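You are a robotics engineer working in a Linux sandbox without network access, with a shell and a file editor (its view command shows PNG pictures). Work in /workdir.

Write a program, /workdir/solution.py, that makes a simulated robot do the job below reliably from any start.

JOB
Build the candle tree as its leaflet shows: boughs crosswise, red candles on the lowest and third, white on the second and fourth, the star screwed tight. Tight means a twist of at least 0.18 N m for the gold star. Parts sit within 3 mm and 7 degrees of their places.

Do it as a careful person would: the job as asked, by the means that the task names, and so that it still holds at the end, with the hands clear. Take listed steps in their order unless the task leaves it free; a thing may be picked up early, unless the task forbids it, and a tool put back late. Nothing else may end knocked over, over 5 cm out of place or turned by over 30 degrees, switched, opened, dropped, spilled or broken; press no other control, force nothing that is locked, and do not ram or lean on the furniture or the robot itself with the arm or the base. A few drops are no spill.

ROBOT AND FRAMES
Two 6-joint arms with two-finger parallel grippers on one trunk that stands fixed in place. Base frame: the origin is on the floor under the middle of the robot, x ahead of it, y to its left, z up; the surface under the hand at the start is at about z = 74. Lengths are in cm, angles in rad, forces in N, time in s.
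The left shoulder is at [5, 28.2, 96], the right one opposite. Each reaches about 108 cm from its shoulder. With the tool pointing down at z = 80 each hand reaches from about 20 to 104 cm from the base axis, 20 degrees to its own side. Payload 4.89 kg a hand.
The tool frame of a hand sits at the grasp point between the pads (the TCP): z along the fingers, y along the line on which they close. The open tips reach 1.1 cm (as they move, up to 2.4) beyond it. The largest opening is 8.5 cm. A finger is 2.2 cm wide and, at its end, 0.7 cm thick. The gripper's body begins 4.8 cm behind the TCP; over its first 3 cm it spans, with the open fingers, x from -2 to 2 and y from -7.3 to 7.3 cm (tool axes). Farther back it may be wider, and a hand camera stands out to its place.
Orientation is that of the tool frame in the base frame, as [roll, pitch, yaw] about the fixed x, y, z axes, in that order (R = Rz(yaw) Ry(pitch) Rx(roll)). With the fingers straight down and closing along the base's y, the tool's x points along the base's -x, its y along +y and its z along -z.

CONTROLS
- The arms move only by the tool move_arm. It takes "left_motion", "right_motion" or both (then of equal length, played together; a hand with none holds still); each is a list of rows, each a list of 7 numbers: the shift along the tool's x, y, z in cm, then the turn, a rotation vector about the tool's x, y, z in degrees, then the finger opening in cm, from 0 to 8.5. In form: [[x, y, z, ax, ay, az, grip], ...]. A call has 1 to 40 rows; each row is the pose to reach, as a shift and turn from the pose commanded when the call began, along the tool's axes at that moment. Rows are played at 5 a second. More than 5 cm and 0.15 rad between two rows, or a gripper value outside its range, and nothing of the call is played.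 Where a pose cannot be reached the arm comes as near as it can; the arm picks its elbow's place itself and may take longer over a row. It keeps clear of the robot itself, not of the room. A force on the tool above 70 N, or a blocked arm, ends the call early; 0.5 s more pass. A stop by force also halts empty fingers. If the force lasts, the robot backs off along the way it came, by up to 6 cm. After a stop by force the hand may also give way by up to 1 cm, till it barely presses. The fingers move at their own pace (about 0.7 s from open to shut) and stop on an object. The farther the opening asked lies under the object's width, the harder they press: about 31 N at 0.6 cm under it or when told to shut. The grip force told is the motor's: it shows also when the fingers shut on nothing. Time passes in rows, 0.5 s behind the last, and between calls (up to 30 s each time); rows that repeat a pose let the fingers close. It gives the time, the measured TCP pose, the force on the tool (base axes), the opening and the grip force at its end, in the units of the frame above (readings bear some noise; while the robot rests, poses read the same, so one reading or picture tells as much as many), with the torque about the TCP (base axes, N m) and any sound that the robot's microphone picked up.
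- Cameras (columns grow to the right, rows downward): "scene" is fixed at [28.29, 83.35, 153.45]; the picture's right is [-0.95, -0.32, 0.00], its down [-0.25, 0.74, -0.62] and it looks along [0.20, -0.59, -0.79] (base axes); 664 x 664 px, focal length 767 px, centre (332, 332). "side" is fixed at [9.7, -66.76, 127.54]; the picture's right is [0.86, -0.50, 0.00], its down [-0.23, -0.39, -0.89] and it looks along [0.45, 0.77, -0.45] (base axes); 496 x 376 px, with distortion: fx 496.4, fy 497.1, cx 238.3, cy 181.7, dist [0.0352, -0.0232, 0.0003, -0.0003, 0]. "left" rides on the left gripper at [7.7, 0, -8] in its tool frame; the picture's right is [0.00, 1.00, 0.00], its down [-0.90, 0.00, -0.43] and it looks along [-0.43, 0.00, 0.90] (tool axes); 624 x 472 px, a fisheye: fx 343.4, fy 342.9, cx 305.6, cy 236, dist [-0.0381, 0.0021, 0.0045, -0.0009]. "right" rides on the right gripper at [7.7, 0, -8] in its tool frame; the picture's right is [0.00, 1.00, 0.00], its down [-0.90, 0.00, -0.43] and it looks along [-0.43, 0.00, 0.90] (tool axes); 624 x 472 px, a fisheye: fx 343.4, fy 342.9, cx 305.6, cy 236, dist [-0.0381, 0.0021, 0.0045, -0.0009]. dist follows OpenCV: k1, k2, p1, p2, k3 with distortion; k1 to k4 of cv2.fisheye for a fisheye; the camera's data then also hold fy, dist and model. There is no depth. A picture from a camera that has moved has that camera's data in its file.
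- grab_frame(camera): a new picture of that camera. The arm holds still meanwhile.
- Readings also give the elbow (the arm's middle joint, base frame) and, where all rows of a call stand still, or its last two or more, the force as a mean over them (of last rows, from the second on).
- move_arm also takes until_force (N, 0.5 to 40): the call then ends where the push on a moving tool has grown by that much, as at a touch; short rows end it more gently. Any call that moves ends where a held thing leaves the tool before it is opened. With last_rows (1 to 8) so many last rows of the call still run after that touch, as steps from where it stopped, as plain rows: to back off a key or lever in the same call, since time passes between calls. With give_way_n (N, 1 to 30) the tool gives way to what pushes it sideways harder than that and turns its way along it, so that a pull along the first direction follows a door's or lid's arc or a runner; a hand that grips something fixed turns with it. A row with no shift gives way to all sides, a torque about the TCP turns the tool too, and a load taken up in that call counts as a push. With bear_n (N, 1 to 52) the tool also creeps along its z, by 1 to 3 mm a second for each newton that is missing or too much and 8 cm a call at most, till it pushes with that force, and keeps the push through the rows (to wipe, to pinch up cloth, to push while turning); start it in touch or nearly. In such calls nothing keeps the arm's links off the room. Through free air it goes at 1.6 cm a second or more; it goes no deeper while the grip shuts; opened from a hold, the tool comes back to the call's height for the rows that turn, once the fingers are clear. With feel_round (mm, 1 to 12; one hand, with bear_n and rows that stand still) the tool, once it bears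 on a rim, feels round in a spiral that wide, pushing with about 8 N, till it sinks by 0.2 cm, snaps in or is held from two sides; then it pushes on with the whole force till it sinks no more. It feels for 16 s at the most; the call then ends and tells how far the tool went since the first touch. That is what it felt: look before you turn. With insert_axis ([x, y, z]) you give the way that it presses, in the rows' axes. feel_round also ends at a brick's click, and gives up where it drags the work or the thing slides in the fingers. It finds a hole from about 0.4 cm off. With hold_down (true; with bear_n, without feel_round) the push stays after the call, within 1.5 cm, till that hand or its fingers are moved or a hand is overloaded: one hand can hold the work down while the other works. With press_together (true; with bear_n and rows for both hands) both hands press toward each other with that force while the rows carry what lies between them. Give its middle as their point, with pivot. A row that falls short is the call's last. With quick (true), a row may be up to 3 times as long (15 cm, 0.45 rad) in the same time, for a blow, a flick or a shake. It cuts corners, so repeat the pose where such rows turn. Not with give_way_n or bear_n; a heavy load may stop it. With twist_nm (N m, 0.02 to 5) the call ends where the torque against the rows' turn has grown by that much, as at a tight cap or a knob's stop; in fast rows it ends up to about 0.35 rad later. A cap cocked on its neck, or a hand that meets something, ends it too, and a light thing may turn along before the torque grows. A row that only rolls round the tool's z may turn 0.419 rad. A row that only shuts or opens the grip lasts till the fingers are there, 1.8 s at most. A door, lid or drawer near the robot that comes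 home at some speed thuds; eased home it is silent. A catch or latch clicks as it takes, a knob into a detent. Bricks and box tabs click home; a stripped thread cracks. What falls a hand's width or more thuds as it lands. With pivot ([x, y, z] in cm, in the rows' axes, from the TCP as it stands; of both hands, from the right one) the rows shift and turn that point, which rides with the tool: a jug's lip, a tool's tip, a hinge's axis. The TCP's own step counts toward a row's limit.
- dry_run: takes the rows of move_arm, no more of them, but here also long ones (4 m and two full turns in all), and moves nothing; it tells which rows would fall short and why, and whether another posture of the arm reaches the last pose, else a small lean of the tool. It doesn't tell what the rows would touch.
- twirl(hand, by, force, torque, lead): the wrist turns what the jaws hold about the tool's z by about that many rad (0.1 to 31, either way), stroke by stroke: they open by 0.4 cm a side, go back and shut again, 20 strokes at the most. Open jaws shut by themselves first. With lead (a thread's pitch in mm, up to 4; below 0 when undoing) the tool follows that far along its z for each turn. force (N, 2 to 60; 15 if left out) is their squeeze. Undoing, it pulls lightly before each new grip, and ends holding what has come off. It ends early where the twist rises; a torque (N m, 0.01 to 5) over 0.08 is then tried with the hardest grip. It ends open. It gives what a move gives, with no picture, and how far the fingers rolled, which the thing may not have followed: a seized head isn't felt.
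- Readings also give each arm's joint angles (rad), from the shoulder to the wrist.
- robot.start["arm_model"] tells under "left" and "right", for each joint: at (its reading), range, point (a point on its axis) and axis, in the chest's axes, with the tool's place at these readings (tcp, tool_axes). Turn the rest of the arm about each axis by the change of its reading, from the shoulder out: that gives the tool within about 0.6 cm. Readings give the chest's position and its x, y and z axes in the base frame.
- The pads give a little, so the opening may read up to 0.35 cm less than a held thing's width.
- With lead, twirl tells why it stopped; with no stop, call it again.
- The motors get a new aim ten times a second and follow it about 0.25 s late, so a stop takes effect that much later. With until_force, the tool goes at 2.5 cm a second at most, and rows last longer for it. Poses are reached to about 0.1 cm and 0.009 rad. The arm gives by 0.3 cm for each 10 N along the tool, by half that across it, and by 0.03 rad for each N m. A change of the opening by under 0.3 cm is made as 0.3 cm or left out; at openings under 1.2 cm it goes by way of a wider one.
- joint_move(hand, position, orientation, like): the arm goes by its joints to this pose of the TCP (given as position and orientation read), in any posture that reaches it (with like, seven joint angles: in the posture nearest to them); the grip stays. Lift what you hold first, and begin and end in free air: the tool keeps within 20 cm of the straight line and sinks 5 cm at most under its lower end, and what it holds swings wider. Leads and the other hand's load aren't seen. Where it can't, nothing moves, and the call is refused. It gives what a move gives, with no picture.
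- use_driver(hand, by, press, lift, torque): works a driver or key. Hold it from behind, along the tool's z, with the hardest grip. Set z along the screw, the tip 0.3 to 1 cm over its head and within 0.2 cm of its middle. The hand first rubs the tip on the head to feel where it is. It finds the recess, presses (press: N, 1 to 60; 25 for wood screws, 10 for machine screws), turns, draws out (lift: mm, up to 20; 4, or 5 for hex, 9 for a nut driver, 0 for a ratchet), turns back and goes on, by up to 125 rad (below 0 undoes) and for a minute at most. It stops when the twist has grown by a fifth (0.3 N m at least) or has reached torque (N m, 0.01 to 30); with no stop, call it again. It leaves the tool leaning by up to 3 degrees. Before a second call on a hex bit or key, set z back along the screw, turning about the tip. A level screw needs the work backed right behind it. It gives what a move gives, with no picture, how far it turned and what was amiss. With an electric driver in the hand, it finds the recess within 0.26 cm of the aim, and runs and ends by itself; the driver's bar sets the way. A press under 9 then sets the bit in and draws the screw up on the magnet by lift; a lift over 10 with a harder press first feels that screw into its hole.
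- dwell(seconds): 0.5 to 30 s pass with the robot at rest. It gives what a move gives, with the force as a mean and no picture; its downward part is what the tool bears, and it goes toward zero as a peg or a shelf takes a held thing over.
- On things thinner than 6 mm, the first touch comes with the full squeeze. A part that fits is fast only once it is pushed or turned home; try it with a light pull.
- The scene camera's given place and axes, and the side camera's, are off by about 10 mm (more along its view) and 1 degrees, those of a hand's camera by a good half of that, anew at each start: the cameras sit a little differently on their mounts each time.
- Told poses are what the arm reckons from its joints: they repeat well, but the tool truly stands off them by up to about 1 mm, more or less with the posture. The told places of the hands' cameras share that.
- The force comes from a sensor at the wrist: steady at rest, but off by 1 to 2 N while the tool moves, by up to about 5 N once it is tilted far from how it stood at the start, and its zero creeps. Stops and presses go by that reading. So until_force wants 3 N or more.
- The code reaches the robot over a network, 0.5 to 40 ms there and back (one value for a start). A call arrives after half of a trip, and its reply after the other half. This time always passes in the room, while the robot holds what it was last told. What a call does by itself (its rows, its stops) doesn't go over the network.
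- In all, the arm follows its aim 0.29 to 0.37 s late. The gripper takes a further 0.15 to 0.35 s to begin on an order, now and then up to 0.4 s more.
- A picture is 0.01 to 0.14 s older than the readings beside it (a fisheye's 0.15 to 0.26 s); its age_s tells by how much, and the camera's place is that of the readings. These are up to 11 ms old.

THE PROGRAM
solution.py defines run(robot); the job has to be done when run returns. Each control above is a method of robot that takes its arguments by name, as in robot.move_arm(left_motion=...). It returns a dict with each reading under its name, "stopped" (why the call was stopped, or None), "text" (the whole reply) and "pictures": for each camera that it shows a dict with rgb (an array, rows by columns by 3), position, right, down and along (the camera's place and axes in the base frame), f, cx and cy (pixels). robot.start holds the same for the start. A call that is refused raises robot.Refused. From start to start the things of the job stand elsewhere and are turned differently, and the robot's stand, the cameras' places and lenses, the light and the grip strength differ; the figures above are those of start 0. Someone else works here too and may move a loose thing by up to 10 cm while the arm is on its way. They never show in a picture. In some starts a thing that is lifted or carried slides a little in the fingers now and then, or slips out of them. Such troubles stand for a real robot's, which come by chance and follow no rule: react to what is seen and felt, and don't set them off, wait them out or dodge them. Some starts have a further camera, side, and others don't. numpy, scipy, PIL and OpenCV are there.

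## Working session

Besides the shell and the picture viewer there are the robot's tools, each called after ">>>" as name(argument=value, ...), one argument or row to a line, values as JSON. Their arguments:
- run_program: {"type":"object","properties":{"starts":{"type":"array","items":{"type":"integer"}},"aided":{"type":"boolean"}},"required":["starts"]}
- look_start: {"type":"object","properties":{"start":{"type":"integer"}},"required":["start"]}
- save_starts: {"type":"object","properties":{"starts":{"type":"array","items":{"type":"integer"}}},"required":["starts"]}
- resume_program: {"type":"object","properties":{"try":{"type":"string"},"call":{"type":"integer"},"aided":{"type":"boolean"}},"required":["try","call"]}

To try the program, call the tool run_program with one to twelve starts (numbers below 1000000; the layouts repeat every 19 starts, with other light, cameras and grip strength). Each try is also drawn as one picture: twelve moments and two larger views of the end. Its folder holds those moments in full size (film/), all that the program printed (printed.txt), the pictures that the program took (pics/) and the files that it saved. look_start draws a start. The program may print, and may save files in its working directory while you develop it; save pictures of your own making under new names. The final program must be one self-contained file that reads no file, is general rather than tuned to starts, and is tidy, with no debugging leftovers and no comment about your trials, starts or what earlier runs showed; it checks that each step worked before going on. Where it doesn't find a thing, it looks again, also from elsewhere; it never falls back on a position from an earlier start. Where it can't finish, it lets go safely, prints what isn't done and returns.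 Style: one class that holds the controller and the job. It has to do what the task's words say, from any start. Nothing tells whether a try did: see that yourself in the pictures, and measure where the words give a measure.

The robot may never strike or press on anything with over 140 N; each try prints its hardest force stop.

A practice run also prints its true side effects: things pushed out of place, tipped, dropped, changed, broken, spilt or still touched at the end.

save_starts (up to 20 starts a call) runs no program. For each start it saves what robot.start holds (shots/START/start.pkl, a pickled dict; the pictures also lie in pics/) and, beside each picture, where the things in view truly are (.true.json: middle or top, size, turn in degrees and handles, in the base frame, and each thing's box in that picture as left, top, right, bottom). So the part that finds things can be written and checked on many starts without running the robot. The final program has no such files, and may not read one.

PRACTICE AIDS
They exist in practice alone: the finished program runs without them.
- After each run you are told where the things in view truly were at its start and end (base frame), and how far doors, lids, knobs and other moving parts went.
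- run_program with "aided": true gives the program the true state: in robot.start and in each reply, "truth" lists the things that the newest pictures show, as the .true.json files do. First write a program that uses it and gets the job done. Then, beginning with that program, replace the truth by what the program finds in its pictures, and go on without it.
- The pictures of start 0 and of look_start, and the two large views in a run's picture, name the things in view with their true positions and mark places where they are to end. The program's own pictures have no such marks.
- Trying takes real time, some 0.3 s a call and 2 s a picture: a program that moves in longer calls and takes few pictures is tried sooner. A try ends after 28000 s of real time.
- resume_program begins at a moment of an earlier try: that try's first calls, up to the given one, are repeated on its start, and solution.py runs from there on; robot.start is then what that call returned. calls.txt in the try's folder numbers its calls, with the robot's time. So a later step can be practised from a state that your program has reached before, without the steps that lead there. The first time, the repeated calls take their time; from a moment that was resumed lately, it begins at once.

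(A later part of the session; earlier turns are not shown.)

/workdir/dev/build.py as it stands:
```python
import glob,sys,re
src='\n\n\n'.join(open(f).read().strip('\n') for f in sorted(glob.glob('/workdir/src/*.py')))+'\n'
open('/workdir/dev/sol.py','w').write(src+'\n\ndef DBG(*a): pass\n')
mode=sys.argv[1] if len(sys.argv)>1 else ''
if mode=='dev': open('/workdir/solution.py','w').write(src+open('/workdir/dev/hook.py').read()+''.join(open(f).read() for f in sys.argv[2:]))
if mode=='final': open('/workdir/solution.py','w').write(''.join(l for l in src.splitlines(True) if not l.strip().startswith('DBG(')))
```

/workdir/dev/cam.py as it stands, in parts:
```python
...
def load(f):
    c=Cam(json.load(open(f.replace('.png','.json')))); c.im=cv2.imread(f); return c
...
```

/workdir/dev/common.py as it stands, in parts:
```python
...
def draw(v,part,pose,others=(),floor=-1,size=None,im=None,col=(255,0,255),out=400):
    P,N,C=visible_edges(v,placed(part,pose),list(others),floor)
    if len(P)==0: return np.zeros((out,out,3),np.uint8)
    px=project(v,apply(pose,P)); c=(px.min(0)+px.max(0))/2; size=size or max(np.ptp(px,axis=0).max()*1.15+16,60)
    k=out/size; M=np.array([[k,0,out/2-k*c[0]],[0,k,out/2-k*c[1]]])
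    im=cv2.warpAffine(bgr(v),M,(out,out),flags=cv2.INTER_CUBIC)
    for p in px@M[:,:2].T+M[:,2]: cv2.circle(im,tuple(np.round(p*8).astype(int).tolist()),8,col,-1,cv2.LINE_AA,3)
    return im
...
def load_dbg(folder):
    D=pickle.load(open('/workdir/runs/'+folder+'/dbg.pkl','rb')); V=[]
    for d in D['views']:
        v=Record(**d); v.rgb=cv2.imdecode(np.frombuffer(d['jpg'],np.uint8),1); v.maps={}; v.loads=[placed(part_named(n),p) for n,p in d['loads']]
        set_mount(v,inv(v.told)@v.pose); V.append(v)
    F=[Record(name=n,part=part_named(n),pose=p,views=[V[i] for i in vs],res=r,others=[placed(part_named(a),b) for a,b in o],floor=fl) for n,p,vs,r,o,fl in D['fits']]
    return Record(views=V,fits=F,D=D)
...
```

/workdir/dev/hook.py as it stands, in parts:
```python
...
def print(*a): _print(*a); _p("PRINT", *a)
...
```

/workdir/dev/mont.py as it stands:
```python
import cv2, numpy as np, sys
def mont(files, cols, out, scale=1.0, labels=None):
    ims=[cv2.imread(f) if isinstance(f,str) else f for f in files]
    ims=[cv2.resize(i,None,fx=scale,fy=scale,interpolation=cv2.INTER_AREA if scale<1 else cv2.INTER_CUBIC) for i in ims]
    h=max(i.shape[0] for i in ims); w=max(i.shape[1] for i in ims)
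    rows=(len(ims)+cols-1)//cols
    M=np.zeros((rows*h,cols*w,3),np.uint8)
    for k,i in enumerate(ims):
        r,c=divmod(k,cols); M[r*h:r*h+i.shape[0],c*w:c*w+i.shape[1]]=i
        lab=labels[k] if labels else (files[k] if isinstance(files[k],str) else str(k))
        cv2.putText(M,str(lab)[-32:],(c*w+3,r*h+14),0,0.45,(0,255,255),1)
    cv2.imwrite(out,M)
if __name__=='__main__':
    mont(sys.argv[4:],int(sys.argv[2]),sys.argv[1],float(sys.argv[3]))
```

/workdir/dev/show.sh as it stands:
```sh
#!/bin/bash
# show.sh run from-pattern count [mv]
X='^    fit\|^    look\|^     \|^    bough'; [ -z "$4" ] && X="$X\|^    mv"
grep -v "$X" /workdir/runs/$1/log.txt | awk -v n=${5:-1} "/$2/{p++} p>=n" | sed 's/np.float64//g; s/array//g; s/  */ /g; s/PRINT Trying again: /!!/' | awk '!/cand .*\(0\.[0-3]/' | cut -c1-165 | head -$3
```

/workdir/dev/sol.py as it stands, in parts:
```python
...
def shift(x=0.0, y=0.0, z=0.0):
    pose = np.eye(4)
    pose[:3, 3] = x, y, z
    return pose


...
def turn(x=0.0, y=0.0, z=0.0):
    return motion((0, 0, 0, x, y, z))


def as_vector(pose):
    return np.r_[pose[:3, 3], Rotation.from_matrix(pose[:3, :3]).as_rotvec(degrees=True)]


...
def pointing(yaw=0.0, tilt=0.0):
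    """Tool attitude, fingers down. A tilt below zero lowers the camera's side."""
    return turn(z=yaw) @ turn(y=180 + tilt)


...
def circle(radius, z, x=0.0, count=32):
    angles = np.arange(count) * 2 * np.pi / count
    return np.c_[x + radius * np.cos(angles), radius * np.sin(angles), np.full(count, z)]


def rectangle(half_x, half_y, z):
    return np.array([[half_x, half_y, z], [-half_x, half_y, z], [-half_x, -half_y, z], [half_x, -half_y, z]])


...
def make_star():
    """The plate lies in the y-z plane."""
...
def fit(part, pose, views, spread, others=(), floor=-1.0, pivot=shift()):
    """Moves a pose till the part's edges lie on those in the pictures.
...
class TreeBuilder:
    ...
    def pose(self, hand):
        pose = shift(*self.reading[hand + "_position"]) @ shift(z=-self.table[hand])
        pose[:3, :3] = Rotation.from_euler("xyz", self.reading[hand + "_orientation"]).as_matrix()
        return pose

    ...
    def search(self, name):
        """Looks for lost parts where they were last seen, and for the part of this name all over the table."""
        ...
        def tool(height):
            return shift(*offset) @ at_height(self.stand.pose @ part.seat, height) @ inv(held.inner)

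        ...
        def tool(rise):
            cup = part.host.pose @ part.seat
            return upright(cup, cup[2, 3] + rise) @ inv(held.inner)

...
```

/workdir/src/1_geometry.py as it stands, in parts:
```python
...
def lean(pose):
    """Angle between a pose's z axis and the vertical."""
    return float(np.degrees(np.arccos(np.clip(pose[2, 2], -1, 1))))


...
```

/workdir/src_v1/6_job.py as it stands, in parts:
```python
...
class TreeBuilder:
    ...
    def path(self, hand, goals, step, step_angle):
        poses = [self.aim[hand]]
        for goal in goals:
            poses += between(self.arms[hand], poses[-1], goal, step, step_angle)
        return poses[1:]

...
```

```bash
cd /workdir && grep -n "STUD_TOP\b.*=\|POST_TOP.*=" src/3_parts.py; sed -n '/def make_star/,/^def /p' src/3_parts.py; for r in runs/036_* runs/027_* runs/023_* runs/042*; do [ -f $r/log.txt ] && echo $r $(grep "star down" $r/log.txt | sed 's/.*\] \([0-9.]*\) \[.*/\1/' | tr '\n' ' '); done; bash dev/show.sh 036_start49 "plan star" 40 "" 3
```

```text
5:BASE_TOP, POST_TOP, STUD_TOP = 3.2, 21.6, 23.1
47:                                        piece("wood", *post), lathe("any", (0.27, POST_TOP), (0.27, STUD_TOP), count=12)])
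def make_star():
    """The plate lies in the y-z plane."""
    pieces = [lathe("gold", (1.35, 0), (1.35, 1.4), (0.5, 1.9)), lathe("gold", (0.44, 1.9), (0.44, 3.4), count=12)]
    for point in range(5):
        angles = np.radians(72 * point + np.array([0, 36, 180, -36]))
        radii = np.array([2.8, 1.2, 0.5, 1.2])
        kite = np.c_[radii * np.sin(angles), 4.53 + radii * np.cos(angles)]
        pieces.append(piece("gold", *(np.c_[np.full(4, x), kite] for x in (-0.5, 0.5))))
    return make_part("star", "star", pieces, [circle(0.33, 0)], (shift(-3.5, 0, 1.35) @ turn(y=96.7), shift()))


def placed(part, pose):
runs/036_start36 22.19
runs/036_start38 22.14
runs/036_start39 22.20
runs/036_start40 22.22
runs/036_start41 22.04
runs/036_start42 22.20
runs/036_start48 22.22
runs/036_start49 23.38 23.48 23.52 23.51 23.02 22.47 22.50 23.52 23.47 23.45 23.40 23.52 22.49 22.53 23.45 22.43 23.36 23.34 23.32 22.43 23.29 23.41 23.46 23.39 23.49 23.36 22.44 23.34 23.40 23.39 23.66 23.66 23.64 23.45 23.60 23.65 23.65 23.63 22.70 22.68 23.55 23.67 23.63 23.67 23.66 23.37 23.50 23.45 23.50 23.36 23.29 22.47 23.37 23.47 23.51 23.51 23.40 23.34 23.37 23.32 22.41 23.30 23.30 22.41 22.41 22.43 23.25 23.35 23.44 23.31 23.35 23.44 22.88 23.33 23.39 23.46 23.63 22.67 22.67 23.46 23.60 23.50 23.55 22.67 22.69 23.48 23.62 23.60 23.62 23.65 23.28 23.41 23.42 23.41 23.32 23.24 23.28 23.42 23.41 23.43 23.43 23.42 22.75 22.38
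runs/036_start53 22.19
runs/036_start56 22.16
runs/023_start17 22.25
runs/023_start19 22.24
runs/023_start20 22.17
runs/023_start22 23.07 23.28 23.17 23.06 22.24
runs/023_start29
runs/023_start30 22.15
runs/023_start33 22.31
runs/023_start37 22.09
runs/042_start35 22.20
plan star 8 ('left', -0.49, [([ 46.92, 33.85, 5.5 , 0. , -0. , -103.32]), ([63.94, 22.42, 27.2 , 0. , 0. , 76.07])])
locate star 0.86 0.00 0.86
locate star 0.86 0.00 0.87
closed star None [-1.1 0.5 0.7] 44.00
 tree [-0.1 -0.04] 0.92 true None
held [-0.06 -0.13 -0.06 -1.79 0.05 0. ] 0.77 true None
 tree [ 0. -0.] 0.87 true None
star down True [0. 0. 0.] 23.28 [-0.6 0.3 0.5]
star down True [0.1 0. 0. ] 23.41 [-0.4 1. 0.8]
star down True [0.05 0.09 0. ] 23.42 [-1.7 0.5 1.1]
star down True [-0.05 0.09 0. ] 23.41 [-0.3 0.3 0.7]
star down True [-0.1 0. 0. ] 23.32 [ 0. -0.8 1.3]
star down True [-0.05 -0.09 0. ] 23.24 [-1.1 -0.3 -0.5]
star down True [ 0.05 -0.09 0. ] 23.28 [-1.6 -0.3 0.2]
star down True [0.2 0. 0. ] 23.42 [-1. 0.2 1.2]
star down True [0.14 0.14 0. ] 23.41 [-0.8 -0.5 1. ]
star down True [0. 0.2 0. ] 23.43 [-0.8 0.3 1. ]
star down True [-0.14 0.14 0. ] 23.43 [-1.4 0.3 1.1]
star down True [-0.2 0. 0. ] 23.42 [-1.3 -0.5 1.4]
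star down True [-0.14 -0.14 0. ] 22.75 [-0.3 -0.1 0.3]
star down True [-0. -0.2 0. ] 22.38 [-1.8 2.7 1.3]
ADDED star None stand None t 1614 cpu 130
 tree [0.01 0.04] 0.78 true None
staryaw 166.00 -13.82 [0.87, 0.88, 0.88, 0.87, 0.36, 0.42, 0.48, 0.45, 0.86, 0.87, 0.87, 0.88]
stroke 0 [63.91 22.33 27.83] 90.01 [-0.3 -3.7 4.3] 0.03 None
 twist -0.02 [ 0.01 -0.06] None
stroke 1 [63.89 22.36 27.74] 89.90 [-2.2 -0.2 6.7] 0.03 None
 twist -0.04 [-0.01 -0.06] None
stroke 2 [63.9 22.33 27.77] 90.07 [-1.4 0.3 7.8] 0.02 None
 twist -0.03 [-0.01 -0.06] None
stroke 3 [63.88 22.34 27.81] 89.90 [-1.3 0.4 6.5] 0.03 None
 twist -0.04 [-0.01 -0.06] None
stroke 4 [63.89 22.33 27.69] 90.01 [-0.4 0.6 7.1] 0.04 None
 twist -0.03 [-0.01 -0.05] None
stroke 5 [63.86 22.32 27.8 ] 90.13 [ 1.7 -1.5 7. ] 0.03 None
 twist -0.03 [ 0.03 -0.08] None
stroke 6 [63.88 22.34 27.78] 89.90 [-2. 0.3 9.1] 0.02 None
 twist -0.03 [ 0.01 -0.07] None
stroke 7 [63.89 22.37 27.79] 90.18 [-1.7 -0.2 6.8] 0.04 None
 twist -0.03 [ 0. -0.07] None
```

```bash
cd /workdir && for r in runs/036_* runs/023_start22 runs/023_start33; do [ -f $r/log.txt ] && { echo $r $(grep "^cal" $r/log.txt | sed 's/  */ /g'); awk '/^    mv/{h=$2} /^seated/{printf "%s%s ", h, $3} /^star down/{if(!s){printf "STAR %s ",h; s=1}} END{print ""}' $r/log.txt; }; done; sed -n '/^def calibrate/,/^def /p' src/2_survey.py
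```

```text
runs/036_start36 cal left [ 0.23 0.19 0.4 0.28 0.49 -0.29] -0.04 cal right [ 0.18 0.37 -1.02 -0.03 0.1 0.11] 0.09
l0.09 r0.14 l0.09 r0.00 l-0.02 r0.12 l0.06 l0.13 l-0.04 r-0.02 STAR l 
runs/036_start38 cal left [-0.55 0.56 0.51 0.01 -0.07 -0.07] -0.01 cal right [ 0.38 0.26 0.17 0.5 -0.05 -0.14] 0.05
l0.02 l0.03 l0.00 r0.04 l-0.00 r0.05 l0.05 r-0.01 r-0.08 r-0.00 STAR l 
runs/036_start39 cal left [ 0.14 0.27 -1.6 -0.57 0.27 0.12] -0.01 cal right [-0.09 0.17 0.02 -0.03 0.13 0.22] -0.01
l0.09 l0.04 l0.05 r0.11 l0.06 r0.11 l0.00 r0.06 l-0.00 r-0.00 STAR l 
runs/036_start40 cal left [0.31 0.65 0.36 0.03 0.27 0.23] 0.05 cal right [ 0.05 -0.1 0.9 -0.09 0.16 -0.38] 0.02
l0.13 l0.11 l0.07 r0.06 l0.12 l0.19 l0.06 r0.04 l0.11 r-0.07 STAR l 
runs/036_start41 cal left [ 0.27 0.2 1.09 -0.63 0.04 0.53] -0.01 cal right [ 0.44 0.23 -0.24 0.34 -0.44 -0.3 ] 0.10
l0.01 r-0.03 l-0.01 r-0.02 l0.07 l0.03 l0.02 r-0.05 l0.03 r-0.11 STAR l 
runs/036_start42 cal left [ 0.98 -0.34 -0.18 0.09 -0.12 0.52] 0.04 cal right [ 0.56 -0.08 -0.61 0.2 0.03 0.2 ] -0.02
l0.10 l0.05 l0.07 l0.10 l0.08 r0.13 l0.03 r0.08 l0.01 r-0.04 STAR l 
runs/036_start48 cal left [ 0.17 -0.19 -1.39 -0.03 0.04 -0.36] -0.07 cal right [ 0.36 0.42 0.65 -0.11 -0.4 -0.07] -0.11
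r0.15 l0.11 l0.11 r0.20 l0.05 r0.33 l0.10 r0.18 l0.01 l-0.06 STAR l 
runs/036_start49 cal left [ 0.35 0.18 -0.48 0.18 0.15 -0.32] 0.10 cal right [-0.14 0.21 -0.69 0.17 -0.14 0.25] -0.02
l0.09 l0.02 l0.03 l0.07 l0.08 l0.10 l0.01 r0.04 l0.07 r-0.02 STAR l 
runs/036_start53 cal left [ 0.11 -0.26 0.21 0.05 -0.56 -0.07] -0.03 cal right [-0.69 0.4 -0.5 0.25 -0.11 0.19] -0.07
l0.06 l0.04 l0.10 r0.02 l0.07 r0.06 l0.06 l0.06 l0.05 l-0.04 STAR l 
runs/036_start56 cal left [ 0.4 0.03 0.79 0.6 -0.11 0.01] -0.02 cal right [ 0.03 0.55 -0.96 -0.28 -0.33 -0.42] 0.01
l0.07 l0.11 l0.08 r0.06 l0.10 r0.07 l0.05 r-0.00 l0.03 r-0.03 STAR l 
runs/023_start22 cal left [ 0.39 0.65 0.08 0.09 -0.04 -0.57] 0.09 cal right [ 0.7 -0.43 -1.18 0.35 0.16 -0.16] -0.03
l17.78 r0.03 r0.10 l0.08 r0.08 l0.08 r0.10 l0.11 r0.06 l-0.02 r0.02 STAR l 
runs/023_start33 cal left [ 0.62 0.12 -0.27 0.38 0.12 0.4 ] 0.10 cal right [ 0.54 0.1 0.07 0.19 -0.49 -0.27] 0.03
l0.21 l0.02 l0.16 l0.11 r0.06 r0.05 l0.13 r0.09 l0.09 r-0.03 STAR l 
def calibrate(views):
    """Mount error of one camera and the table's height that make the grain agree in all views."""
    state = np.zeros(7)
    told = np.array([view.told for view in views])
    for reach, scales in ((25, (0.3, 0.05)), (5, (0.03,))):
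        matches = grain_matches(views, state[6], reach)
        if len(matches) < 60:
            return None
        first, second, here, there, weights = map(np.array, zip(*matches))
        here, there = rays(views[0], here), rays(views[0], there)

        def misses(state):
            poses = told @ motion(state[:6])
            hits = []
            for index, ray in ((first, here), (second, there)):
                origin, way = poses[index, :3, 3], np.einsum("nij,nj->ni", poses[index, :3, :3], ray)
                hits.append(origin[:, :2] + way[:, :2] * (state[6] - origin[:, 2:]) / way[:, 2:])
            return np.einsum("nij,nj->ni", weights, hits[0] - hits[1]).ravel()

        for scale in scales:
            state = least_squares(misses, state, loss="cauchy", f_scale=scale).x
        for view in views:
            set_mount(view, motion(state[:6]))
    return motion(state[:6]), state[6]


def stereo_points(first, second):
```

```bash
cd /workdir && for r in runs/036_* runs/023_start22; do [ -f $r/log.txt ] && echo $r $(awk '/^plan star/{p=1} p&&/^held/{print $0}' $r/log.txt | sed 's/  */ /g; s/true None//'); done; bash dev/show.sh 036_start49 "closed star" 22 mv 2;  bash dev/show.sh 036_start48 "closed star" 16 mv 2
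```

```text
runs/036_start36 held [ 0. 0.03 0.06 -0. -0.35 -0. ] 0.83 held [-0.03 -0.03 -0.04 -0.42 0.03 0. ] 0.82
runs/036_start38 held [-0. -0.03 -0.06 -0.15 4.36 0.01] 0.79 held [-0.02 -0.04 -0.02 -0.6 0.02 0. ] 0.79
runs/036_start39 held [ 0.01 0.03 -0.01 -0. -0.71 -0. ] 0.89 held [-0.02 0.04 -0. 0.5 0.02 0. ] 0.97
runs/036_start40 held [-0.01 -0.01 0.01 -0.11 0.21 0.01] 0.86 held [-0.02 0.03 -0.03 0.41 0.02 0. ] 0.91
runs/036_start41 held [-0. 0.05 0.03 -0.01 0.32 -0. ] 0.90 held [-0.01 0.01 -0.13 0.18 0. -0. ] 0.91
runs/036_start42 held [ 0. 0.04 0.06 -0. -0.18 -0. ] 0.96 held [-0.04 0. -0.04 0.02 0.04 -0. ] 0.95
runs/036_start48 held [-0.03 -0.08 -0.08 0.1 3.84 -0.01] 0.83 held [ 0.01 -0.02 -0.02 -0.24 -0.01 0. ] 0.84
runs/036_start49 held [ 0.01 0.03 -0.01 0. -0.58 -0. ] 0.93 held [-0.03 -0.06 -0.05 -0.77 0.02 -0. ] 0.80 held [-0.02 -0.05 -0.05 -0.65 0.02 -0. ] 0.84 held [-0.02 -0.17 -0.16 -2.23 0.02 -0. ] 0.71 held [-0.04 -0.14 -0.11 -1.82 0.03 -0. ] 0.73 held [-0. -0.08 -0.07 -1.1 -0. -0. ] 0.82 held [-0.02 -0.11 -0.12 -1.37 0.01 -0. ] 0.72 held [-0.06 -0.13 -0.06 -1.79 0.05 0. ] 0.77
runs/036_start53 held [ 0. -0.03 -0.05 0.22 1.86 -0. ] 0.86 held [-0.04 0.05 0.02 0.64 0.03 -0. ] 0.87
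runs/036_start56 held [-0.01 -0.04 0.04 -0.14 2.02 0.01] 0.88 held [-0.02 0.02 -0.03 0.3 0.02 0. ] 0.78
runs/023_start22 held [ 0.01 0.04 0.03 0. -0.18 0. ] 0.84 held [-0.02 -0.02 -0.01 -0.28 0.02 0. ] 0.43
closed star None [-2.4 -2.4 1.2] 44.00
 mv r t1091 [45.99 -8.7 15.24] e [-0.09 -0.02 -0.01 -0.1 0.13 0.08] F [-2.2, 1.0, -2.4] w 3.96 
 mv r t1093 [ 46. -16.55 21.44] e [-0.06 0.08 -0.05 -0.01 -0.04 0.15] F [-1.9, 1.3, -2.8] w 3.96 
 mv r t1098 [ 37. -51. 38.] e [ 0.01 0.03 -0.11 0.09 0. 0.03] F [0.9, 1.0, -1.1] w 3.96 
 mv l t1104 [65.46 28.05 31.62] e [ 0.02 -0.05 -0.07 -0.21 0. -0.05] F [-1.9, 0.0, 0.2] w 1.00 
 tree [-0.1 -0.03] 0.90 true None
 mv l t1106 [63.92 22.2 31.62] e [-0.01 -0.04 0.1 -0.21 -0. 0.06] F [-1.0, 0.3, 0.5] w 1.00 
held [-0.03 -0.06 -0.05 -0.77 0.02 -0. ] 0.80 true None
 tree [0.01 0. ] 0.86 true None
 mv l t1109 [63.95 22.18 29.07] e [ 0.01 0.02 -0.09 0.07 -0.21 0.06] F [-1.1, -0.2, 0.6] w 1.00 
 mv l t1111 [63.95 22.18 27.07] e [ 0.04 -0. -1.88 0.19 0.08 0.06] F [-1.0, 0.3, 0.4] w 1.00 stopped in row 6 (left hand): the force 
star down True [0. 0. 0.] 23.38 [-1. 0.3 0.4]
 mv l t1112 [63.95 22.18 29.07] e [-0.04 -0.03 -0.03 0.19 0.08 0.06] F [-1.4, 0.8, -0.1] w 1.00 
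 mv l t1112 [64.05 22.18 29.07] e [ 0.01 -0. -0.04 0.19 0.08 0.06] F [-0.9, 0.6, -0.1] w 1.00 
 mv l t1114 [64.05 22.18 27.07] e [ 0.03 -0. -1.98 0.19 0.08 0.06] F [-1.5, 0.2, 0.1] w 1.00 stopped in row 4 (left hand): the force 
star down True [0.1 0. 0. ] 23.48 [-1.5 0.2 0.1]
 mv l t1115 [64.05 22.18 29.07] e [-0.06 -0.05 -0.05 0.19 0.08 0.06] F [-0.9, 1.1, -0.3] w 1.00 
 mv l t1116 [64. 22.27 29.07] e [-0.04 -0.01 -0.02 -0.23 -0.15 0.06] F [-0.7, 0.8, -0.4] w 1.00 
 mv l t1117 [64. 22.27 27.07] e [-0.06 -0.01 -2.02 -0.23 -0.15 0.06] F [-1.0, 0.5, 1.0] w 1.00 stopped in row 4 (left hand): the force 
star down True [0.05 0.09 0. ] 23.52 [-1. 0.5 1. ]
 mv l t1118 [64. 22.27 29.07] e [-0.04 -0.01 -0.02 -0.23 -0.15 0.06] F [-0.8, 0.5, 0.2] w 1.00 
 mv l t1119 [63.9 22.27 29.07] e [ 0.01 -0. -0.02 -0.34 -0.15 0.06] F [-0.5, 0.4, 0.8] w 1.00 
closed star None [2.1 1.8 0.8] 30.00
 mv r t1279 [ 58. -24.73 15.22] e [ 0.03 -0.02 0.02 -0.16 -0.04 0.25] F [-0.4, 0.6, -1.6] w 3.88 
 mv r t1281 [ 58.01 -32.58 21.42] e [-0.03 0.05 0.08 -0.03 -0.04 -0.03] F [0.0, 0.3, -1.7] w 3.88 
 mv r t1286 [ 37. -51. 38.] e [-0.01 0.04 -0.04 -0.21 0.17 0.09] F [0.0, -0.5, -0.8] w 3.88 
 mv l t1294 [44.84 26.84 31.62] e [ 0.04 -0.08 -0.07 -0.21 0.11 0.11] F [0.4, -0.3, -1.4] w 1.00 
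 tree [ 0.06 -0.04] 0.87 true None
 mv l t1296 [38.9 27.04 31.62] e [ 0. 0.03 -0.01 -0.21 0.11 0.11] F [0.7, 0.5, -1.0] w 1.00 
held [ 0.01 -0.02 -0.02 -0.24 -0.01 0. ] 0.84 true None
 tree [0. 0.] 0.84 true None
 mv l t1300 [38.9 27.05 29.04] e [ 0.01 -0.01 0.01 0.21 0.12 0.1 ] F [0.9, 0.6, -1.5] w 1.00 
 mv l t1303 [38.9 27.05 27.04] e [-0.05 -0.01 -0.72 0.1 0.12 0.1 ] F [0.9, -0.6, -0.1] w 1.00 stopped in row 17 (left hand): the force
star down True [0. 0. 0.] 22.22 [ 0.9 -0.6 -0.1]
 mv l t1305 [38.91 27.05 27.72] e [-0.04 -0.01 -0.05 0.07 0.09 0.08] F [1.0, -0.7, -0.7] w 2.25 
 mv l t1307 [38.91 27.05 31.72] e [-0.01 -0.03 -0.05 0.07 0.09 0.08] F [0.2, 0.5, -0.5] w 2.25 
ADDED star None stand None t 1307 cpu 123
 mv l t1309 [38.89 27.05 33.72] e [ 0.04 0.02 -0.04 0.09 0. 0.09] F [0.6, 0.3, -0.8] w 8.00 
```

```bash
cd /workdir && grep "^held" runs/036_start49/log.txt | sed 's/  */ /g; s/true None//' | head -19; cd dev && cat > t_held.py <<'E'
from common import *
D=load_dbg('036_start49')
ims=[]
for i,f in enumerate(D.fits):
    if f.name=='star' and len(f.views)==1 and f.pose[2,3]>24:
        v=f.views[0]; inner0=inv(shift(z=5.5)@pointing(90))
        nominal=v.tool@inner0
        if nominal[:,0]@f.pose[:,0]<0: nominal=nominal@turn(z=180)
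        out=[]
        for dz in (0,-0.3,-0.6,-0.9):
            r=fit(f.part,nominal@shift(z=dz),[v],(0.05,0.05,0.5,3,0.2,0.2),f.others,pivot=shift(z=4))
            out.append((round(r.score,2),as_vector(inv(nominal)@r.pose)[[1,2,3]],r))
        print(i,as_vector(inv(nominal)@f.res.pose)[[1,2,3]],round(f.res.score,2),'|',*[f'{o[0]} {o[1]}' for o in out])
        ims+=[draw(v,f.part,f.res.pose,out=330,size=130),draw(v,f.part,max(out,key=lambda o:o[0])[2].pose,out=330,size=130,col=(0,255,0))]
cv2.imwrite('/tmp/m.png',np.vstack([np.hstack(ims[0::2][:5]),np.hstack(ims[1::2][:5])]))
E
OMP_NUM_THREADS=1 python t_held.py
```

```text
held [ 0.02 0.08 0.02 0.02 -0.12 -0.12] 0.98 
held [-0.03 0. -0.05 0.01 1.11 0. ] 0.83 
held [-0.01 0.05 0.01 0.02 0.19 -0. ] 0.96 
held [ 0.02 0.05 0.08 0.03 -0.26 -0. ] 0.90 
held [-0.05 0.07 -0.22 0.01 3.11 -0.09] 0.78 
held [ 0.03 0.04 0.04 0.01 -0.94 0. ] 0.81 
held [ 0.01 0.04 -0.03 0.02 -0.15 -0. ] 0.76 
held [-0.02 0.03 0.04 0. 0.4 -0. ] 0.79 
held [ 0.02 0.05 0.02 0. -0.46 0.06] 0.90 
held [ 0.03 0.03 0.04 0. -0.67 0. ] 0.81 
held [ 0. 0. 0. -0. -0. -0.] 0.00 
held [ 0. 0.04 0.04 0.02 0.04 -0. ] 0.93 
held [-0.03 0.08 -0.03 -0.02 1.9 -0.08] 0.91 
held [-0. 0.03 0.07 0. 0.29 0. ] 0.97 
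held [-0.01 0.03 0.01 0.02 0.12 -0. ] 0.82 
held [0. 0.02 0.05 0.02 0.01 0. ] 0.80 
held [-0.04 0.06 -0.07 -0.01 2.02 -0.05] 0.91 
held [ 0.02 0.08 0.04 -0.01 0.09 0. ] 0.85 
held [ 0.01 0.03 -0.01 0. -0.58 -0. ] 0.93 
243 [-0.08 -0.07 -0.77] 0.8 | 0.8 [-0.01 -0.23 -0.18] 0.82 [ 0.03 -0.32  0.44] 0.82 [ 0.08 -0.42  1.1 ] 0.84 [ 0.13 -0.51  1.72]
246 [-0.13 -0.12 -1.42] 0.84 | 0.8 [-0.07 -0.24 -0.93] 0.79 [-0.02 -0.35 -0.26] 0.84 [ 0.04 -0.5   0.56] 0.85 [ 0.09 -0.61  1.26]
249 [-0.31 -0.27 -3.65] 0.71 | 0.82 [0.04 0.36 0.46] 0.74 [-0.09 -0.73 -1.18] 0.75 [-0.04 -0.83 -0.58] 0.76 [ 0.   -0.93  0.04]
258 [-0.18 -0.13 -1.82] 0.73 | 0.84 [ 0.2  -1.02  2.83] 0.81 [ 0.21 -1.03  2.93] 0.82 [ 0.02 -0.58  0.3 ] 0.83 [ 0.21 -1.04  2.92]
261 [-0.27 -0.2  -2.92] 0.82 | 0.86 [ 0.06 -0.93  0.94] 0.86 [ 0.07 -0.95  1.07] 0.86 [ 0.08 -0.96  1.15] 0.87 [ 0.09 -0.97  1.24]
264 [-0.38 -0.31 -4.29] 0.72 | 0.78 [-0.    0.26 -0.06] 0.79 [-0.1  -0.85 -1.37] 0.75 [-0.11 -0.83 -1.48] 0.75 [-0.08 -0.87 -1.14]
273 [-0.08 -0.01 -1.79] 0.77 | 0.77 [-0.03 -0.1  -0.39] 0.81 [ 0.04 -0.24  0.54] 0.83 [ 0.09 -0.34  1.23] 0.82 [ 0.14 -0.46  1.82]
```

View /tmp/m.png

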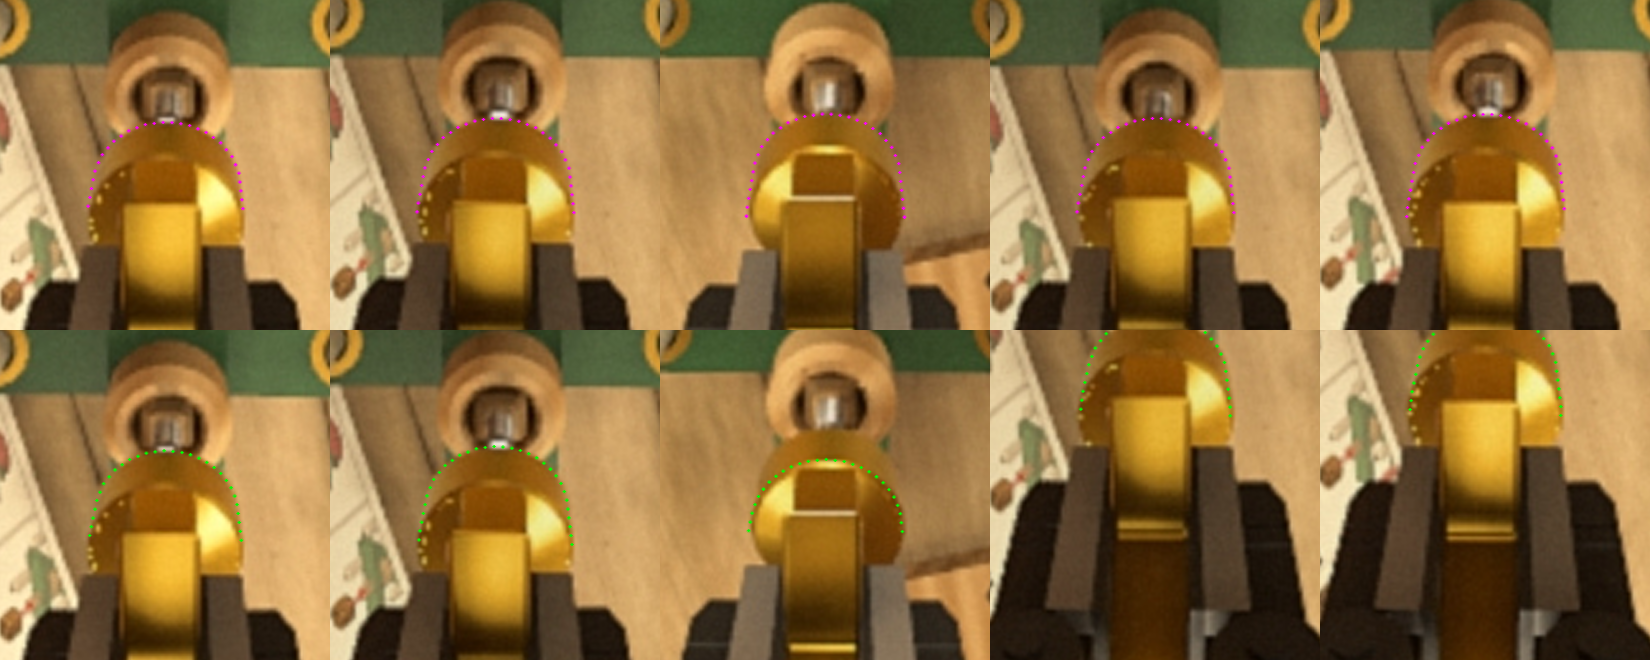

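```bash
cd /workdir && python - <<'E'
import glob,re
for f in sorted(glob.glob('runs/0[1-4]*/log.txt')):
    name=None; L=open(f).read().split('\n')
    for i,l in enumerate(L):
        if l.startswith('closed'): name=re.match(r'closed ([a-z0-9 ]+?) (None|\()',l); name=name and name[1]
        if l.startswith('held ['):
            v=[float(x) for x in l[l.index('[')+1:l.index(']')].split()]
            if (abs(v[2])>0.17 or max(map(abs,v[3:]))>2.2) and name!='star' and int(f[5:8])>=17: print(f[5:-8],name,re.sub(r' +',' ',l[5:]).replace('array',''))
E
sed -n 1,60p src/3_parts.py
```

```text
019_start8 18 cm bough [-0.05 0.11 -0.04 0.05 3.31 -0.17] 0.94 true (([ 0.11, -0.02, 0.15]), 118.0, 3)
019_start8 14 cm bough [-0.11 0.09 -0.06 0.05 4.38 -0.09] 0.93 true (([0.05, 0.08, 0.2 ]), -152.0, 4)
023_start19 18 cm bough [-0.07 0.04 -0.14 -0.02 4.05 -0.11] 0.81 true None
023_start37 bead [ 0.02 0.04 0.21 0.01 -0.6 0. ] 0.95 true None
024_start12 bead [-0.08 0.01 -0.92 0. 2.34 0. ] 0.92 true (([0. , 0.04, 0.02]), -106.0, 1)
024_start12 22 cm bough [-0.17 0.04 -0.32 0. 2.66 0.08] 0.58 true (([ 0.03, 0.07, -0.05]), 149.0, 3)
024_start12 18 cm bough [-0.03 0.05 -0.35 0.03 5.53 -0.06] 0.95 true (([0.01, 0.02, 0.11]), 59.0, 6)
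024_start12 bead [-0. 0.07 -0.2 -0. -0.15 -0. ] 0.93 true None
024_start29 bead [ 0.08 0. 0.35 -0. -2.86 -0. ] 0.76 true (([-0.09, -0.08, 0.1 ]), -80.0, 164)
024_start29 10 cm bough [-0.05 0.05 -0.02 0. 2.39 -0.06] 0.77 true None
026_start9 bead [-0.06 0.05 -1.04 0. 0.93 0. ] 0.94 true None
028_start31 26 cm bough [-0.12 0.05 -0.39 -0.04 5.13 -0.07] 0.96 true (([ 0.01, -0. , 0.09]), -121.0, 5)
028_start34 18 cm bough [-0.04 0.05 0.18 0.02 -0.41 -0.21] 0.97 true (([-0.08, -0.02, 0.11]), 155.0, 0)
036_start36 bead [ 0.09 0.02 0.12 -0. -3.44 0. ] 0.84 true None
036_start39 22 cm bough [ 0.01 0.02 -0.15 0. 2.47 -0.03] 0.96 true None
036_start48 bead [ 0.01 0. 0.18 -0.01 -0.3 0. ] 0.84 true None
036_start48 bead [ 0.03 0. 0.2 -0.01 -0.65 -0. ] 0.79 true None
036_start49 22 cm bough [-0.05 0.07 -0.22 0.01 3.11 -0.09] 0.78 true None
036_start53 red candle [ 0.04 0.01 -0.2 0. -1.07 0. ] 0.79 true None
036_start56 10 cm bough [ 0.09 -0.01 0.02 0.01 -2.73 -0.08] 0.81 true None
042_start35 10 cm bough [ 0.06 0.05 0.09 0.01 -2.28 -0.04] 0.84 true None
# ---------------------------------------------------------------- the parts
# A part is a set of convex pieces, with its origin in the middle of its foot and z up its axis.
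# Marks are closed lines on level faces; rests are the attitudes in which it can lie on a table.

BASE_TOP, POST_TOP, STUD_TOP = 3.2, 21.6, 23.1
BOUGH_HEIGHT, BEAD_HEIGHT, CANDLE_HEIGHT = 1.2, 2.5, 5.4
CUP_INSET, CUP_FLOOR, RACK_FLOOR = 1.6, 0.3, 0.6
LEAFLET = ((26, "red"), (22, "white"), (18, "red"), (14, "white"), (10, None))  # bough length, candles


def bough_seat(level):
    """On the stand; each bough lies across the one below."""
    return shift(z=BASE_TOP + level * (BOUGH_HEIGHT + BEAD_HEIGHT)) @ turn(z=90 * level)


def cup_seats(bough):
    return [shift(end * (bough.length / 2 - CUP_INSET), 0, CUP_FLOOR) for end in (-1, 1)]


def piece(colour, *rings):
    points = np.vstack(rings)
    hull = ConvexHull(points)
    return Record(colour=colour, points=points[hull.vertices], planes=np.unique(hull.equations.round(4), axis=0),
                  centre=points.mean(0), radius=norm(points - points.mean(0), axis=1).max())


def lathe(colour, *profile, count=24):
    return piece(colour, *(circle(radius, z, count=count) for radius, z in profile))


def make_part(kind, name, pieces, marks=(), rests=(shift(),)):
    skin = []
    for item in pieces:
        low, high = item.points.min(0), item.points.max(0)
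        axes = [np.linspace(a, b, int((b - a) / 0.2) + 2) for a, b in zip(low, high)]
        points = np.stack(np.meshgrid(*axes), -1).reshape(-1, 3)
        depth = functools.reduce(np.maximum, (points @ plane[:3] + plane[3] for plane in item.planes))
        skin += [item.points, points[(depth < 0.01) & (depth > -0.2)]]
    return Record(kind=kind, name=name, colour=pieces[0].colour, pieces=pieces, marks=list(marks), rests=rests,
                  skin=np.vstack(skin), pose=None, last_seen=None, host=None, seat=None)


def make_stand():
    post = [rectangle(*halves, z) for half, z in ((0.62, BASE_TOP), (0.62, 21.1), (0.4, POST_TOP))
            for halves in ((half, 0.8 * half), (0.8 * half, half))]
    return make_part("stand", "stand", [lathe("red", (6.47, 0), (6.47, 2.2), (5.3, BASE_TOP), count=48),
                                        piece("wood", *post), lathe("any", (0.27, POST_TOP), (0.27, STUD_TOP), count=12)])


def make_bough(length, cups):
    marks = [rectangle(0.7, 0.7, BOUGH_HEIGHT - 0.05)]
    marks += [circle(1.2, BOUGH_HEIGHT, end * (length / 2 - CUP_INSET)) for end in (-1, 1) if cups]
    bar = piece("green", rectangle(length / 2, 1.5, 0), rectangle(length / 2, 1.5, BOUGH_HEIGHT))
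    bough = make_part("bough", f"{length} cm bough", [bar], marks)
    bough.length = length
    return bough


def make_bead():
    body = lathe("wood", (1.25, 0), (1.5, 0.28), (1.5, 2.22), (1.25, BEAD_HEIGHT))
```

```bash
cd /workdir && grep -n "def finger_boxes" -A32 src/1_geometry.py | head -70; grep -n "def rectangle" -A3 src/1_geometry.py; grep -n "def circle" -A4 src/1_geometry.py; cat dev/ed.py
```

```text
108:def finger_boxes(width):
109-    """The moving parts of a gripper at this opening, as (low, high) corners in the tool frame."""
110-    half = width / 2
111-    tip = np.sqrt(5.7 ** 2 - (half - 0.6) ** 2) - 3.3
112-    rows = ((1.1, half, half + 0.7, tip - 0.65, tip), (1.1, half, half + 1.3, tip - 3.75, tip - 0.65),
113-            (1.4, half, half + 2.9, tip - 6.2, tip - 3.7), (2.0, 0.0, 6.3 + width / 8.5, -8.3, tip - 6.0))
114-    return [box for x, y0, y1, z0, z1 in rows
115-            for box in (((-x, y0, z0), (x, y1, z1)), ((-x, -y1, z0), (x, -y0, z1)))]
116-
117-
118-# ---------------------------------------------------------------- pictures
119-
120-def make_view(picture, hand, tool, width):
121-    """A hand camera's picture with its geometry; `pose` is corrected once the mount is known."""
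122-    left, _, right = np.linalg.svd(np.array([picture["right"], picture["down"], picture["along"]], float).T)
123-    told = shift(*picture["position"])
124-    told[:3, :3] = left @ right
125-    return Record(hand=hand, tool=tool, width=width, told=told, pose=told, maps={}, loads=[],
126-                  rgb=np.asarray(picture["rgb"], np.uint8),
127-                  focal=np.array([picture["f"], picture.get("fy", picture["f"])]),
128-                  centre=np.array([picture["cx"], picture["cy"]]), lens=np.r_[picture["dist"][3::-1], 1.0])
129-
130-
131-def project(view, points):
132-    local = (np.asarray(points) - view.pose[:3, 3]) @ view.pose[:3, :3]
133-    radius = np.hypot(local[..., 0], local[..., 1]) + 1e-9
134-    angle = np.minimum(np.arctan2(radius, local[..., 2]), 1.7)
135-    return view.centre + view.focal * local[..., :2] * (angle * np.polyval(view.lens, angle ** 2) / radius)[..., None]
136-
137-
138-def rays(view, pixels):
139-    """Directions of pixels in the camera's own frame."""
140-    flat = (np.asarray(pixels) - view.centre) / view.focal
97:def rectangle(half_x, half_y, z):
98-    return np.array([[half_x, half_y, z], [-half_x, half_y, z], [-half_x, -half_y, z], [half_x, -half_y, z]])
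99-
100-
92:def circle(radius, z, x=0.0, count=32):
93-    angles = np.arange(count) * 2 * np.pi / count
94-    return np.c_[x + radius * np.cos(angles), radius * np.sin(angles), np.full(count, z)]
95-
96-
import re
class F:
    def __init__(self,p): self.p='/workdir/src/'+p.replace('.py','')+'.py'; self.s=open(self.p).read()
    def sub(self,a,b,cnt=1):
        assert self.s.count(a)>=1, a
        self.s=self.s.replace(a,b,cnt)
    def method(self,name,new):
        m=re.search(r'    def %s\(.*?(?=\n    def |\n    # ----|\n\ndef run)'%name,self.s,re.S); assert m,name
        self.s=self.s[:m.start()]+(new.strip('\n')+'\n' if new else '')+self.s[m.end()+(0 if new else 1):]
    def func(self,name,new):
        m=re.search(r'^def %s\(.*?(?=\n\n(?:def |@|# ---)|\Z)'%name,self.s,re.S|re.M); assert m,name
        self.s=self.s[:m.start()]+new.strip('\n')+'\n'+self.s[m.end():]
    def save(self): open(self.p,'w').write(self.s)
```

```bash
cd /workdir && grep -n "def set_mount" -A24 src/1_geometry.py; cd dev && cat > t_held0.py <<'E'
from common import *
import glob,re
out=[]
for d in sorted(glob.glob('/workdir/runs/0[234]*/dbg.pkl')):
    run=d.split('/')[3]
    if int(run[:3])<23: continue
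    try: D=load_dbg(run)
    except Exception as e: print(run,e); continue
    L=open(os.path.dirname(d)+'/log.txt').read().split('\n')
    for i,f in enumerate(D.fits):
        if f.name=='star' and len(f.views)==1 and f.pose[2,3]>24 and lean(f.pose)<10:
            k=[n for n,l in enumerate(L) if l.startswith(f'    fit {i} star')][0]
            hs=[]
            for l in L[k:]:
                if l.startswith('star down'): hs.append(float(re.search(r'\] ([0-9.]+) \[',l)[1]))
                if l.startswith(('PRINT','ADDED')): break
            if not hs: continue
            v=f.views[0]; inner=inv(v.tool)@f.res.pose
            out.append((run,vars(v),f.pose,f.res.pose,min(hs)-22.15+inner[2,3]-5.5))
pickle.dump(out,open('star_held.pkl','wb')); print(len(out))
E
OMP_NUM_THREADS=1 python t_held0.py
```

```text
155:def set_mount(view, mount):
156-    """Corrects the camera's pose and marks the pixels that the gripper leaves free."""
157-    view.pose = view.told @ mount
158-    view.free = np.zeros(view.rgb.shape[:2], np.uint8)
159-    cv2.circle(view.free, tuple(int(c) for c in view.centre), int(view.focal[0]), 255, -1)
160-    view.free[:3] = view.free[-3:] = view.free[:, :3] = view.free[:, -3:] = 0
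161-    for low, high in finger_boxes(view.width):
162-        outline = project(view, apply(view.tool, box_points(np.add(low, -0.15), np.add(high, 0.15), 1.0)))
163-        cv2.fillConvexPoly(view.free, cv2.convexHull(outline.astype(np.int32)), 0)
164-
165-
166-def grid(step, z=0.0, area=AREA):
167-    """Points of a level plane; rows run along x and columns along y."""
168-    x, y = np.meshgrid(np.arange(area[0], area[1], step), np.arange(area[2], area[3], step), indexing="ij")
169-    return np.stack([x, y, np.full_like(x, z)], -1)
170-
171-
172-def plan_view(view, plane, slant=1.2):
173-    """Pixel positions of a grid's points, and which of these the view sees steeply enough."""
174-    pixels, steep = [], []
175-    for strip in np.array_split(plane, 1 + plane.size // 100000):  # in strips, to save memory
176-        offset = strip - view.pose[:3, 3]
177-        pixels.append(project(view, strip).astype(np.float32))
178-        steep.append(norm(offset[..., :2], axis=-1) < -slant * offset[..., 2])
179-    pixels = np.concatenate(pixels)
34
```

```bash
cd /workdir/dev && cat > t_held.py <<'E'
from common import *
S=pickle.load(open('star_held.pkl','rb'))
star=make_star()
star.marks+=[circle(1.35,1.4)]
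for p in (1,2,3,4):
    a=np.radians(72*p); star.marks.append(rectangle(0.4,0.01,4.53+2.8*np.cos(a))+(0,2.8*np.sin(a),0))
ims=[]
for run,vv,pose,old,slide in S:
    v=Record(**vv)
    nominal=v.tool@inv(shift(z=5.5)@pointing(90))
    if nominal[:,0]@pose[:,0]<0: nominal=nominal@turn(z=180)
    R=[fit(star,nominal@shift(z=dz),[v],(0.05,0.05,0.2,3,0.2,0.2),pivot=shift(z=4)) for dz in (0,-0.5,-1)]
    r=max(R,key=lambda r:r.score)
    print(run,f'{-slide:.2f} old',as_vector(inv(nominal)@old)[[1,2,3]],'|',*[f'{r.score:.2f} {as_vector(inv(nominal)@r.pose)[[1,2,3]]}' for r in R])
    ims.append(draw(v,star,r.pose,out=220,size=150))
while len(ims)%9: ims.append(ims[0]*0)
cv2.imwrite('/tmp/m.png',np.vstack([np.hstack(ims[i:i+9]) for i in range(0,len(ims),9)]))
E
OMP_NUM_THREADS=1 python t_held.py | sed 's/  */ /g'
```

```text
023_start17 -0.14 old [ 0.09 -0.04 0.9 ] | 0.96 [0.11 0.02 1.44] 0.51 [ 0.3 -0.73 4.67] 0.53 [-0.05 -1.22 -0.33]
023_start19 -0.09 old [-0.01 -0. -0.39] | 0.88 [-0.05 -0.04 -0.57] 0.88 [ 0.37 -0.79 5.88] 0.39 [ 0.1 -1.08 1.56]
023_start20 -0.11 old [ 0.03 -0.09 -0.13] | 0.83 [-0.07 -0.07 -0.92] 0.88 [ 0.61 -0.64 9.13] 0.86 [ 0.65 -0.74 9. ]
023_start22 -0.10 old [ 0. -0.01 -0.28] | 0.00 [-0. 0. -0.] 0.27 [ 0.04 -0.45 0.45] 0.42 [ 0.18 -0.89 2.34]
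023_start30 0.04 old [0.03 0.04 0.34] | 0.00 [0. 0. 0.] 0.66 [ 0.71 -1.05 11.4 ] 0.73 [ 0.58 -1.35 9.14]
023_start33 -0.14 old [0.07 0.02 1.13] | 0.00 [0. 0. 0.] 0.87 [-0. -0.01 -0.83] 0.53 [-0.13 -1.21 -1.44]
023_start37 -0.51 old [-0.14 -0.57 -2.1 ] | 0.75 [-0.16 -0.58 -1.31] 0.80 [-0.17 -0.63 -2.32] 0.63 [ 0.38 -1.53 6.43]
024_start12 -0.11 old [ 0.05 -0.05 -0.17] | 0.88 [-0.03 0.01 -0.41] 0.44 [ 0.77 -1.11 12.32] 0.52 [-0.04 -1.26 -0.11]
024_start29 -0.04 old [-0.07 -0.06 0.12] | 0.93 [0.05 0.01 0.65] 0.18 [-0.08 -0.53 -1.11] 0.50 [ 0.25 -1.14 3.82]
024_start5 0.04 old [-0.04 0. -0.22] | 0.00 [-0. 0. -0.] 0.13 [-0.03 -0.48 -0.4 ] 0.39 [ 0.12 -1.07 1.82]
026_start2 -0.01 old [ 0.02 -0.04 0.02] | 0.81 [-0.09 0. -1.25] 0.44 [ 0.26 -0.7 4.16] 0.31 [ 0.04 -1.07 0.76]
028_start31 0.01 old [0.03 0.09 0.55] | 0.00 [ 0. 0. -0.] 0.63 [ 0.63 -0.97 10.16] 0.61 [ 0.58 -1.38 9.22]
028_start34 -0.07 old [0.15 0.05 1.27] | 0.93 [0.07 0.19 0.69] 0.52 [ 0.19 -0.67 3.05] 0.60 [-0.04 -1.03 -0.48]
034_start15 -0.09 old [-0.02 -0.05 0.11] | 0.00 [0. 0. 0.] 0.00 [ 0. -0.5 0. ] 0.52 [ 0.55 -1.41 8.86]
034_start25 -0.10 old [0.01 0.01 0.11] | 0.96 [-0. 0.01 -0.11] 0.14 [ 0.03 -0.46 0.32] 0.55 [-0.11 -1.2 -1.14]
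034_start29 0.04 old [0.07 0.02 0.34] | 0.22 [ 0.78 -0.62 12.66] 0.41 [ 0.64 -0.99 10.22] 0.57 [-0.07 -1.17 -0.72]
034_start34 -0.11 old [0.05 0.03 0.83] | 0.97 [0.08 0.09 0.91] 0.25 [ 0.01 -0.41 -0.08] 0.71 [ 0.5 -1.37 7.99]
036_start36 -0.14 old [ 0.02 -0.1 -0.42] | 0.95 [-0.04 -0.07 -0.47] 0.88 [ 0.31 -0.75 4.96] 0.49 [-0.11 -1.3 -1.04]
036_start38 0.03 old [-0.06 0.02 -0.6 ] | 0.00 [-0. 0. -0.] 0.17 [ 0. -0.56 0.16] 0.46 [ 0.14 -0.97 1.94]
036_start39 -0.03 old [-0.02 0.02 0.5 ] | 0.00 [0. 0. 0.] 0.00 [ 0. -0.5 0. ] 0.46 [ 0.18 -0.99 2.56]
036_start40 -0.09 old [-0. -0.02 0.41] | 0.94 [0.1 0.07 1.34] 0.72 [ 0.29 -0.71 4.59] 0.44 [ 0.21 -0.96 2.97]
036_start41 -0.06 old [ 0.02 -0.17 0.18] | 0.99 [-0.09 -0.15 -1. ] 0.13 [ 0.03 -0.46 0.39] 0.73 [ 0.57 -1.42 9.14]
036_start42 -0.14 old [-0.02 -0.09 0.02] | 0.71 [-0.08 -0.09 -1.04] 0.15 [ 0. -0.52 0.08] 0.37 [ 0.75 -1.47 11.81]
036_start48 -0.11 old [-0.04 -0.04 -0.24] | 0.00 [ 0. 0. -0.] 0.96 [ 0.5 -0.7 7.56] 1.00 [ 0.53 -0.81 7.37]
036_start49 -0.39 old [-0.08 -0.07 -0.77] | 0.37 [-0.06 -0.11 -0.73] 0.00 [ 0. -0.5 0. ] 0.62 [ 0.61 -1.45 9.77]
036_start49 -0.40 old [-0.13 -0.12 -1.42] | 0.36 [-0.11 -0.11 -1.36] 0.00 [ 0. -0.5 0. ] 0.41 [-0.57 -1.08 -7.93]
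036_start49 -0.80 old [-0.31 -0.27 -3.65] | 0.82 [ 0.32 -0.25 4.97] 1.00 [ 0.05 -0.54 0.79] 0.87 [-0.04 -0.87 -0.82]
036_start49 -0.45 old [-0.18 -0.13 -1.82] | 1.00 [ 0.23 -0.18 3.62] 0.94 [-0.01 -0.55 -0.1 ] 0.92 [ 0. -0.68 -0.53]
036_start49 -0.46 old [-0.27 -0.2 -2.92] | 1.00 [ 0.2 -0.16 3.18] 1.00 [-0.01 -0.5 -0.12] 1.00 [-0.22 -0.83 -3.44]
036_start49 -0.83 old [-0.38 -0.31 -4.29] | 0.96 [ 0.36 -0.28 5.6 ] 0.94 [ 0.15 -0.62 2.36] 0.89 [-0.06 -0.96 -0.91]
036_start49 -0.24 old [-0.08 -0.01 -1.79] | 0.83 [ 0.01 -0.15 0.39] 0.87 [ 0.11 -0.37 1.41] 0.60 [ 0.34 -0.92 4.72]
036_start53 -0.05 old [ 0.05 -0.01 0.64] | 0.96 [0.09 0.04 1.14] 0.52 [ 0.36 -0.79 5.59] 0.52 [-0.03 -1.29 0.06]
036_start56 -0.01 old [ 0. -0. 0.3] | 0.87 [0.07 0.12 0.82] 0.14 [ 0.04 -0.46 0.46] 0.37 [ 0.09 -1.13 1.46]
042_start35 -0.02 old [-0.03 0.03 1.05] | 0.94 [ 0.02 -0. 0.23] 0.00 [ 0. -0.5 -0. ] 0.82 [ 0.56 -1.42 9.02]
```

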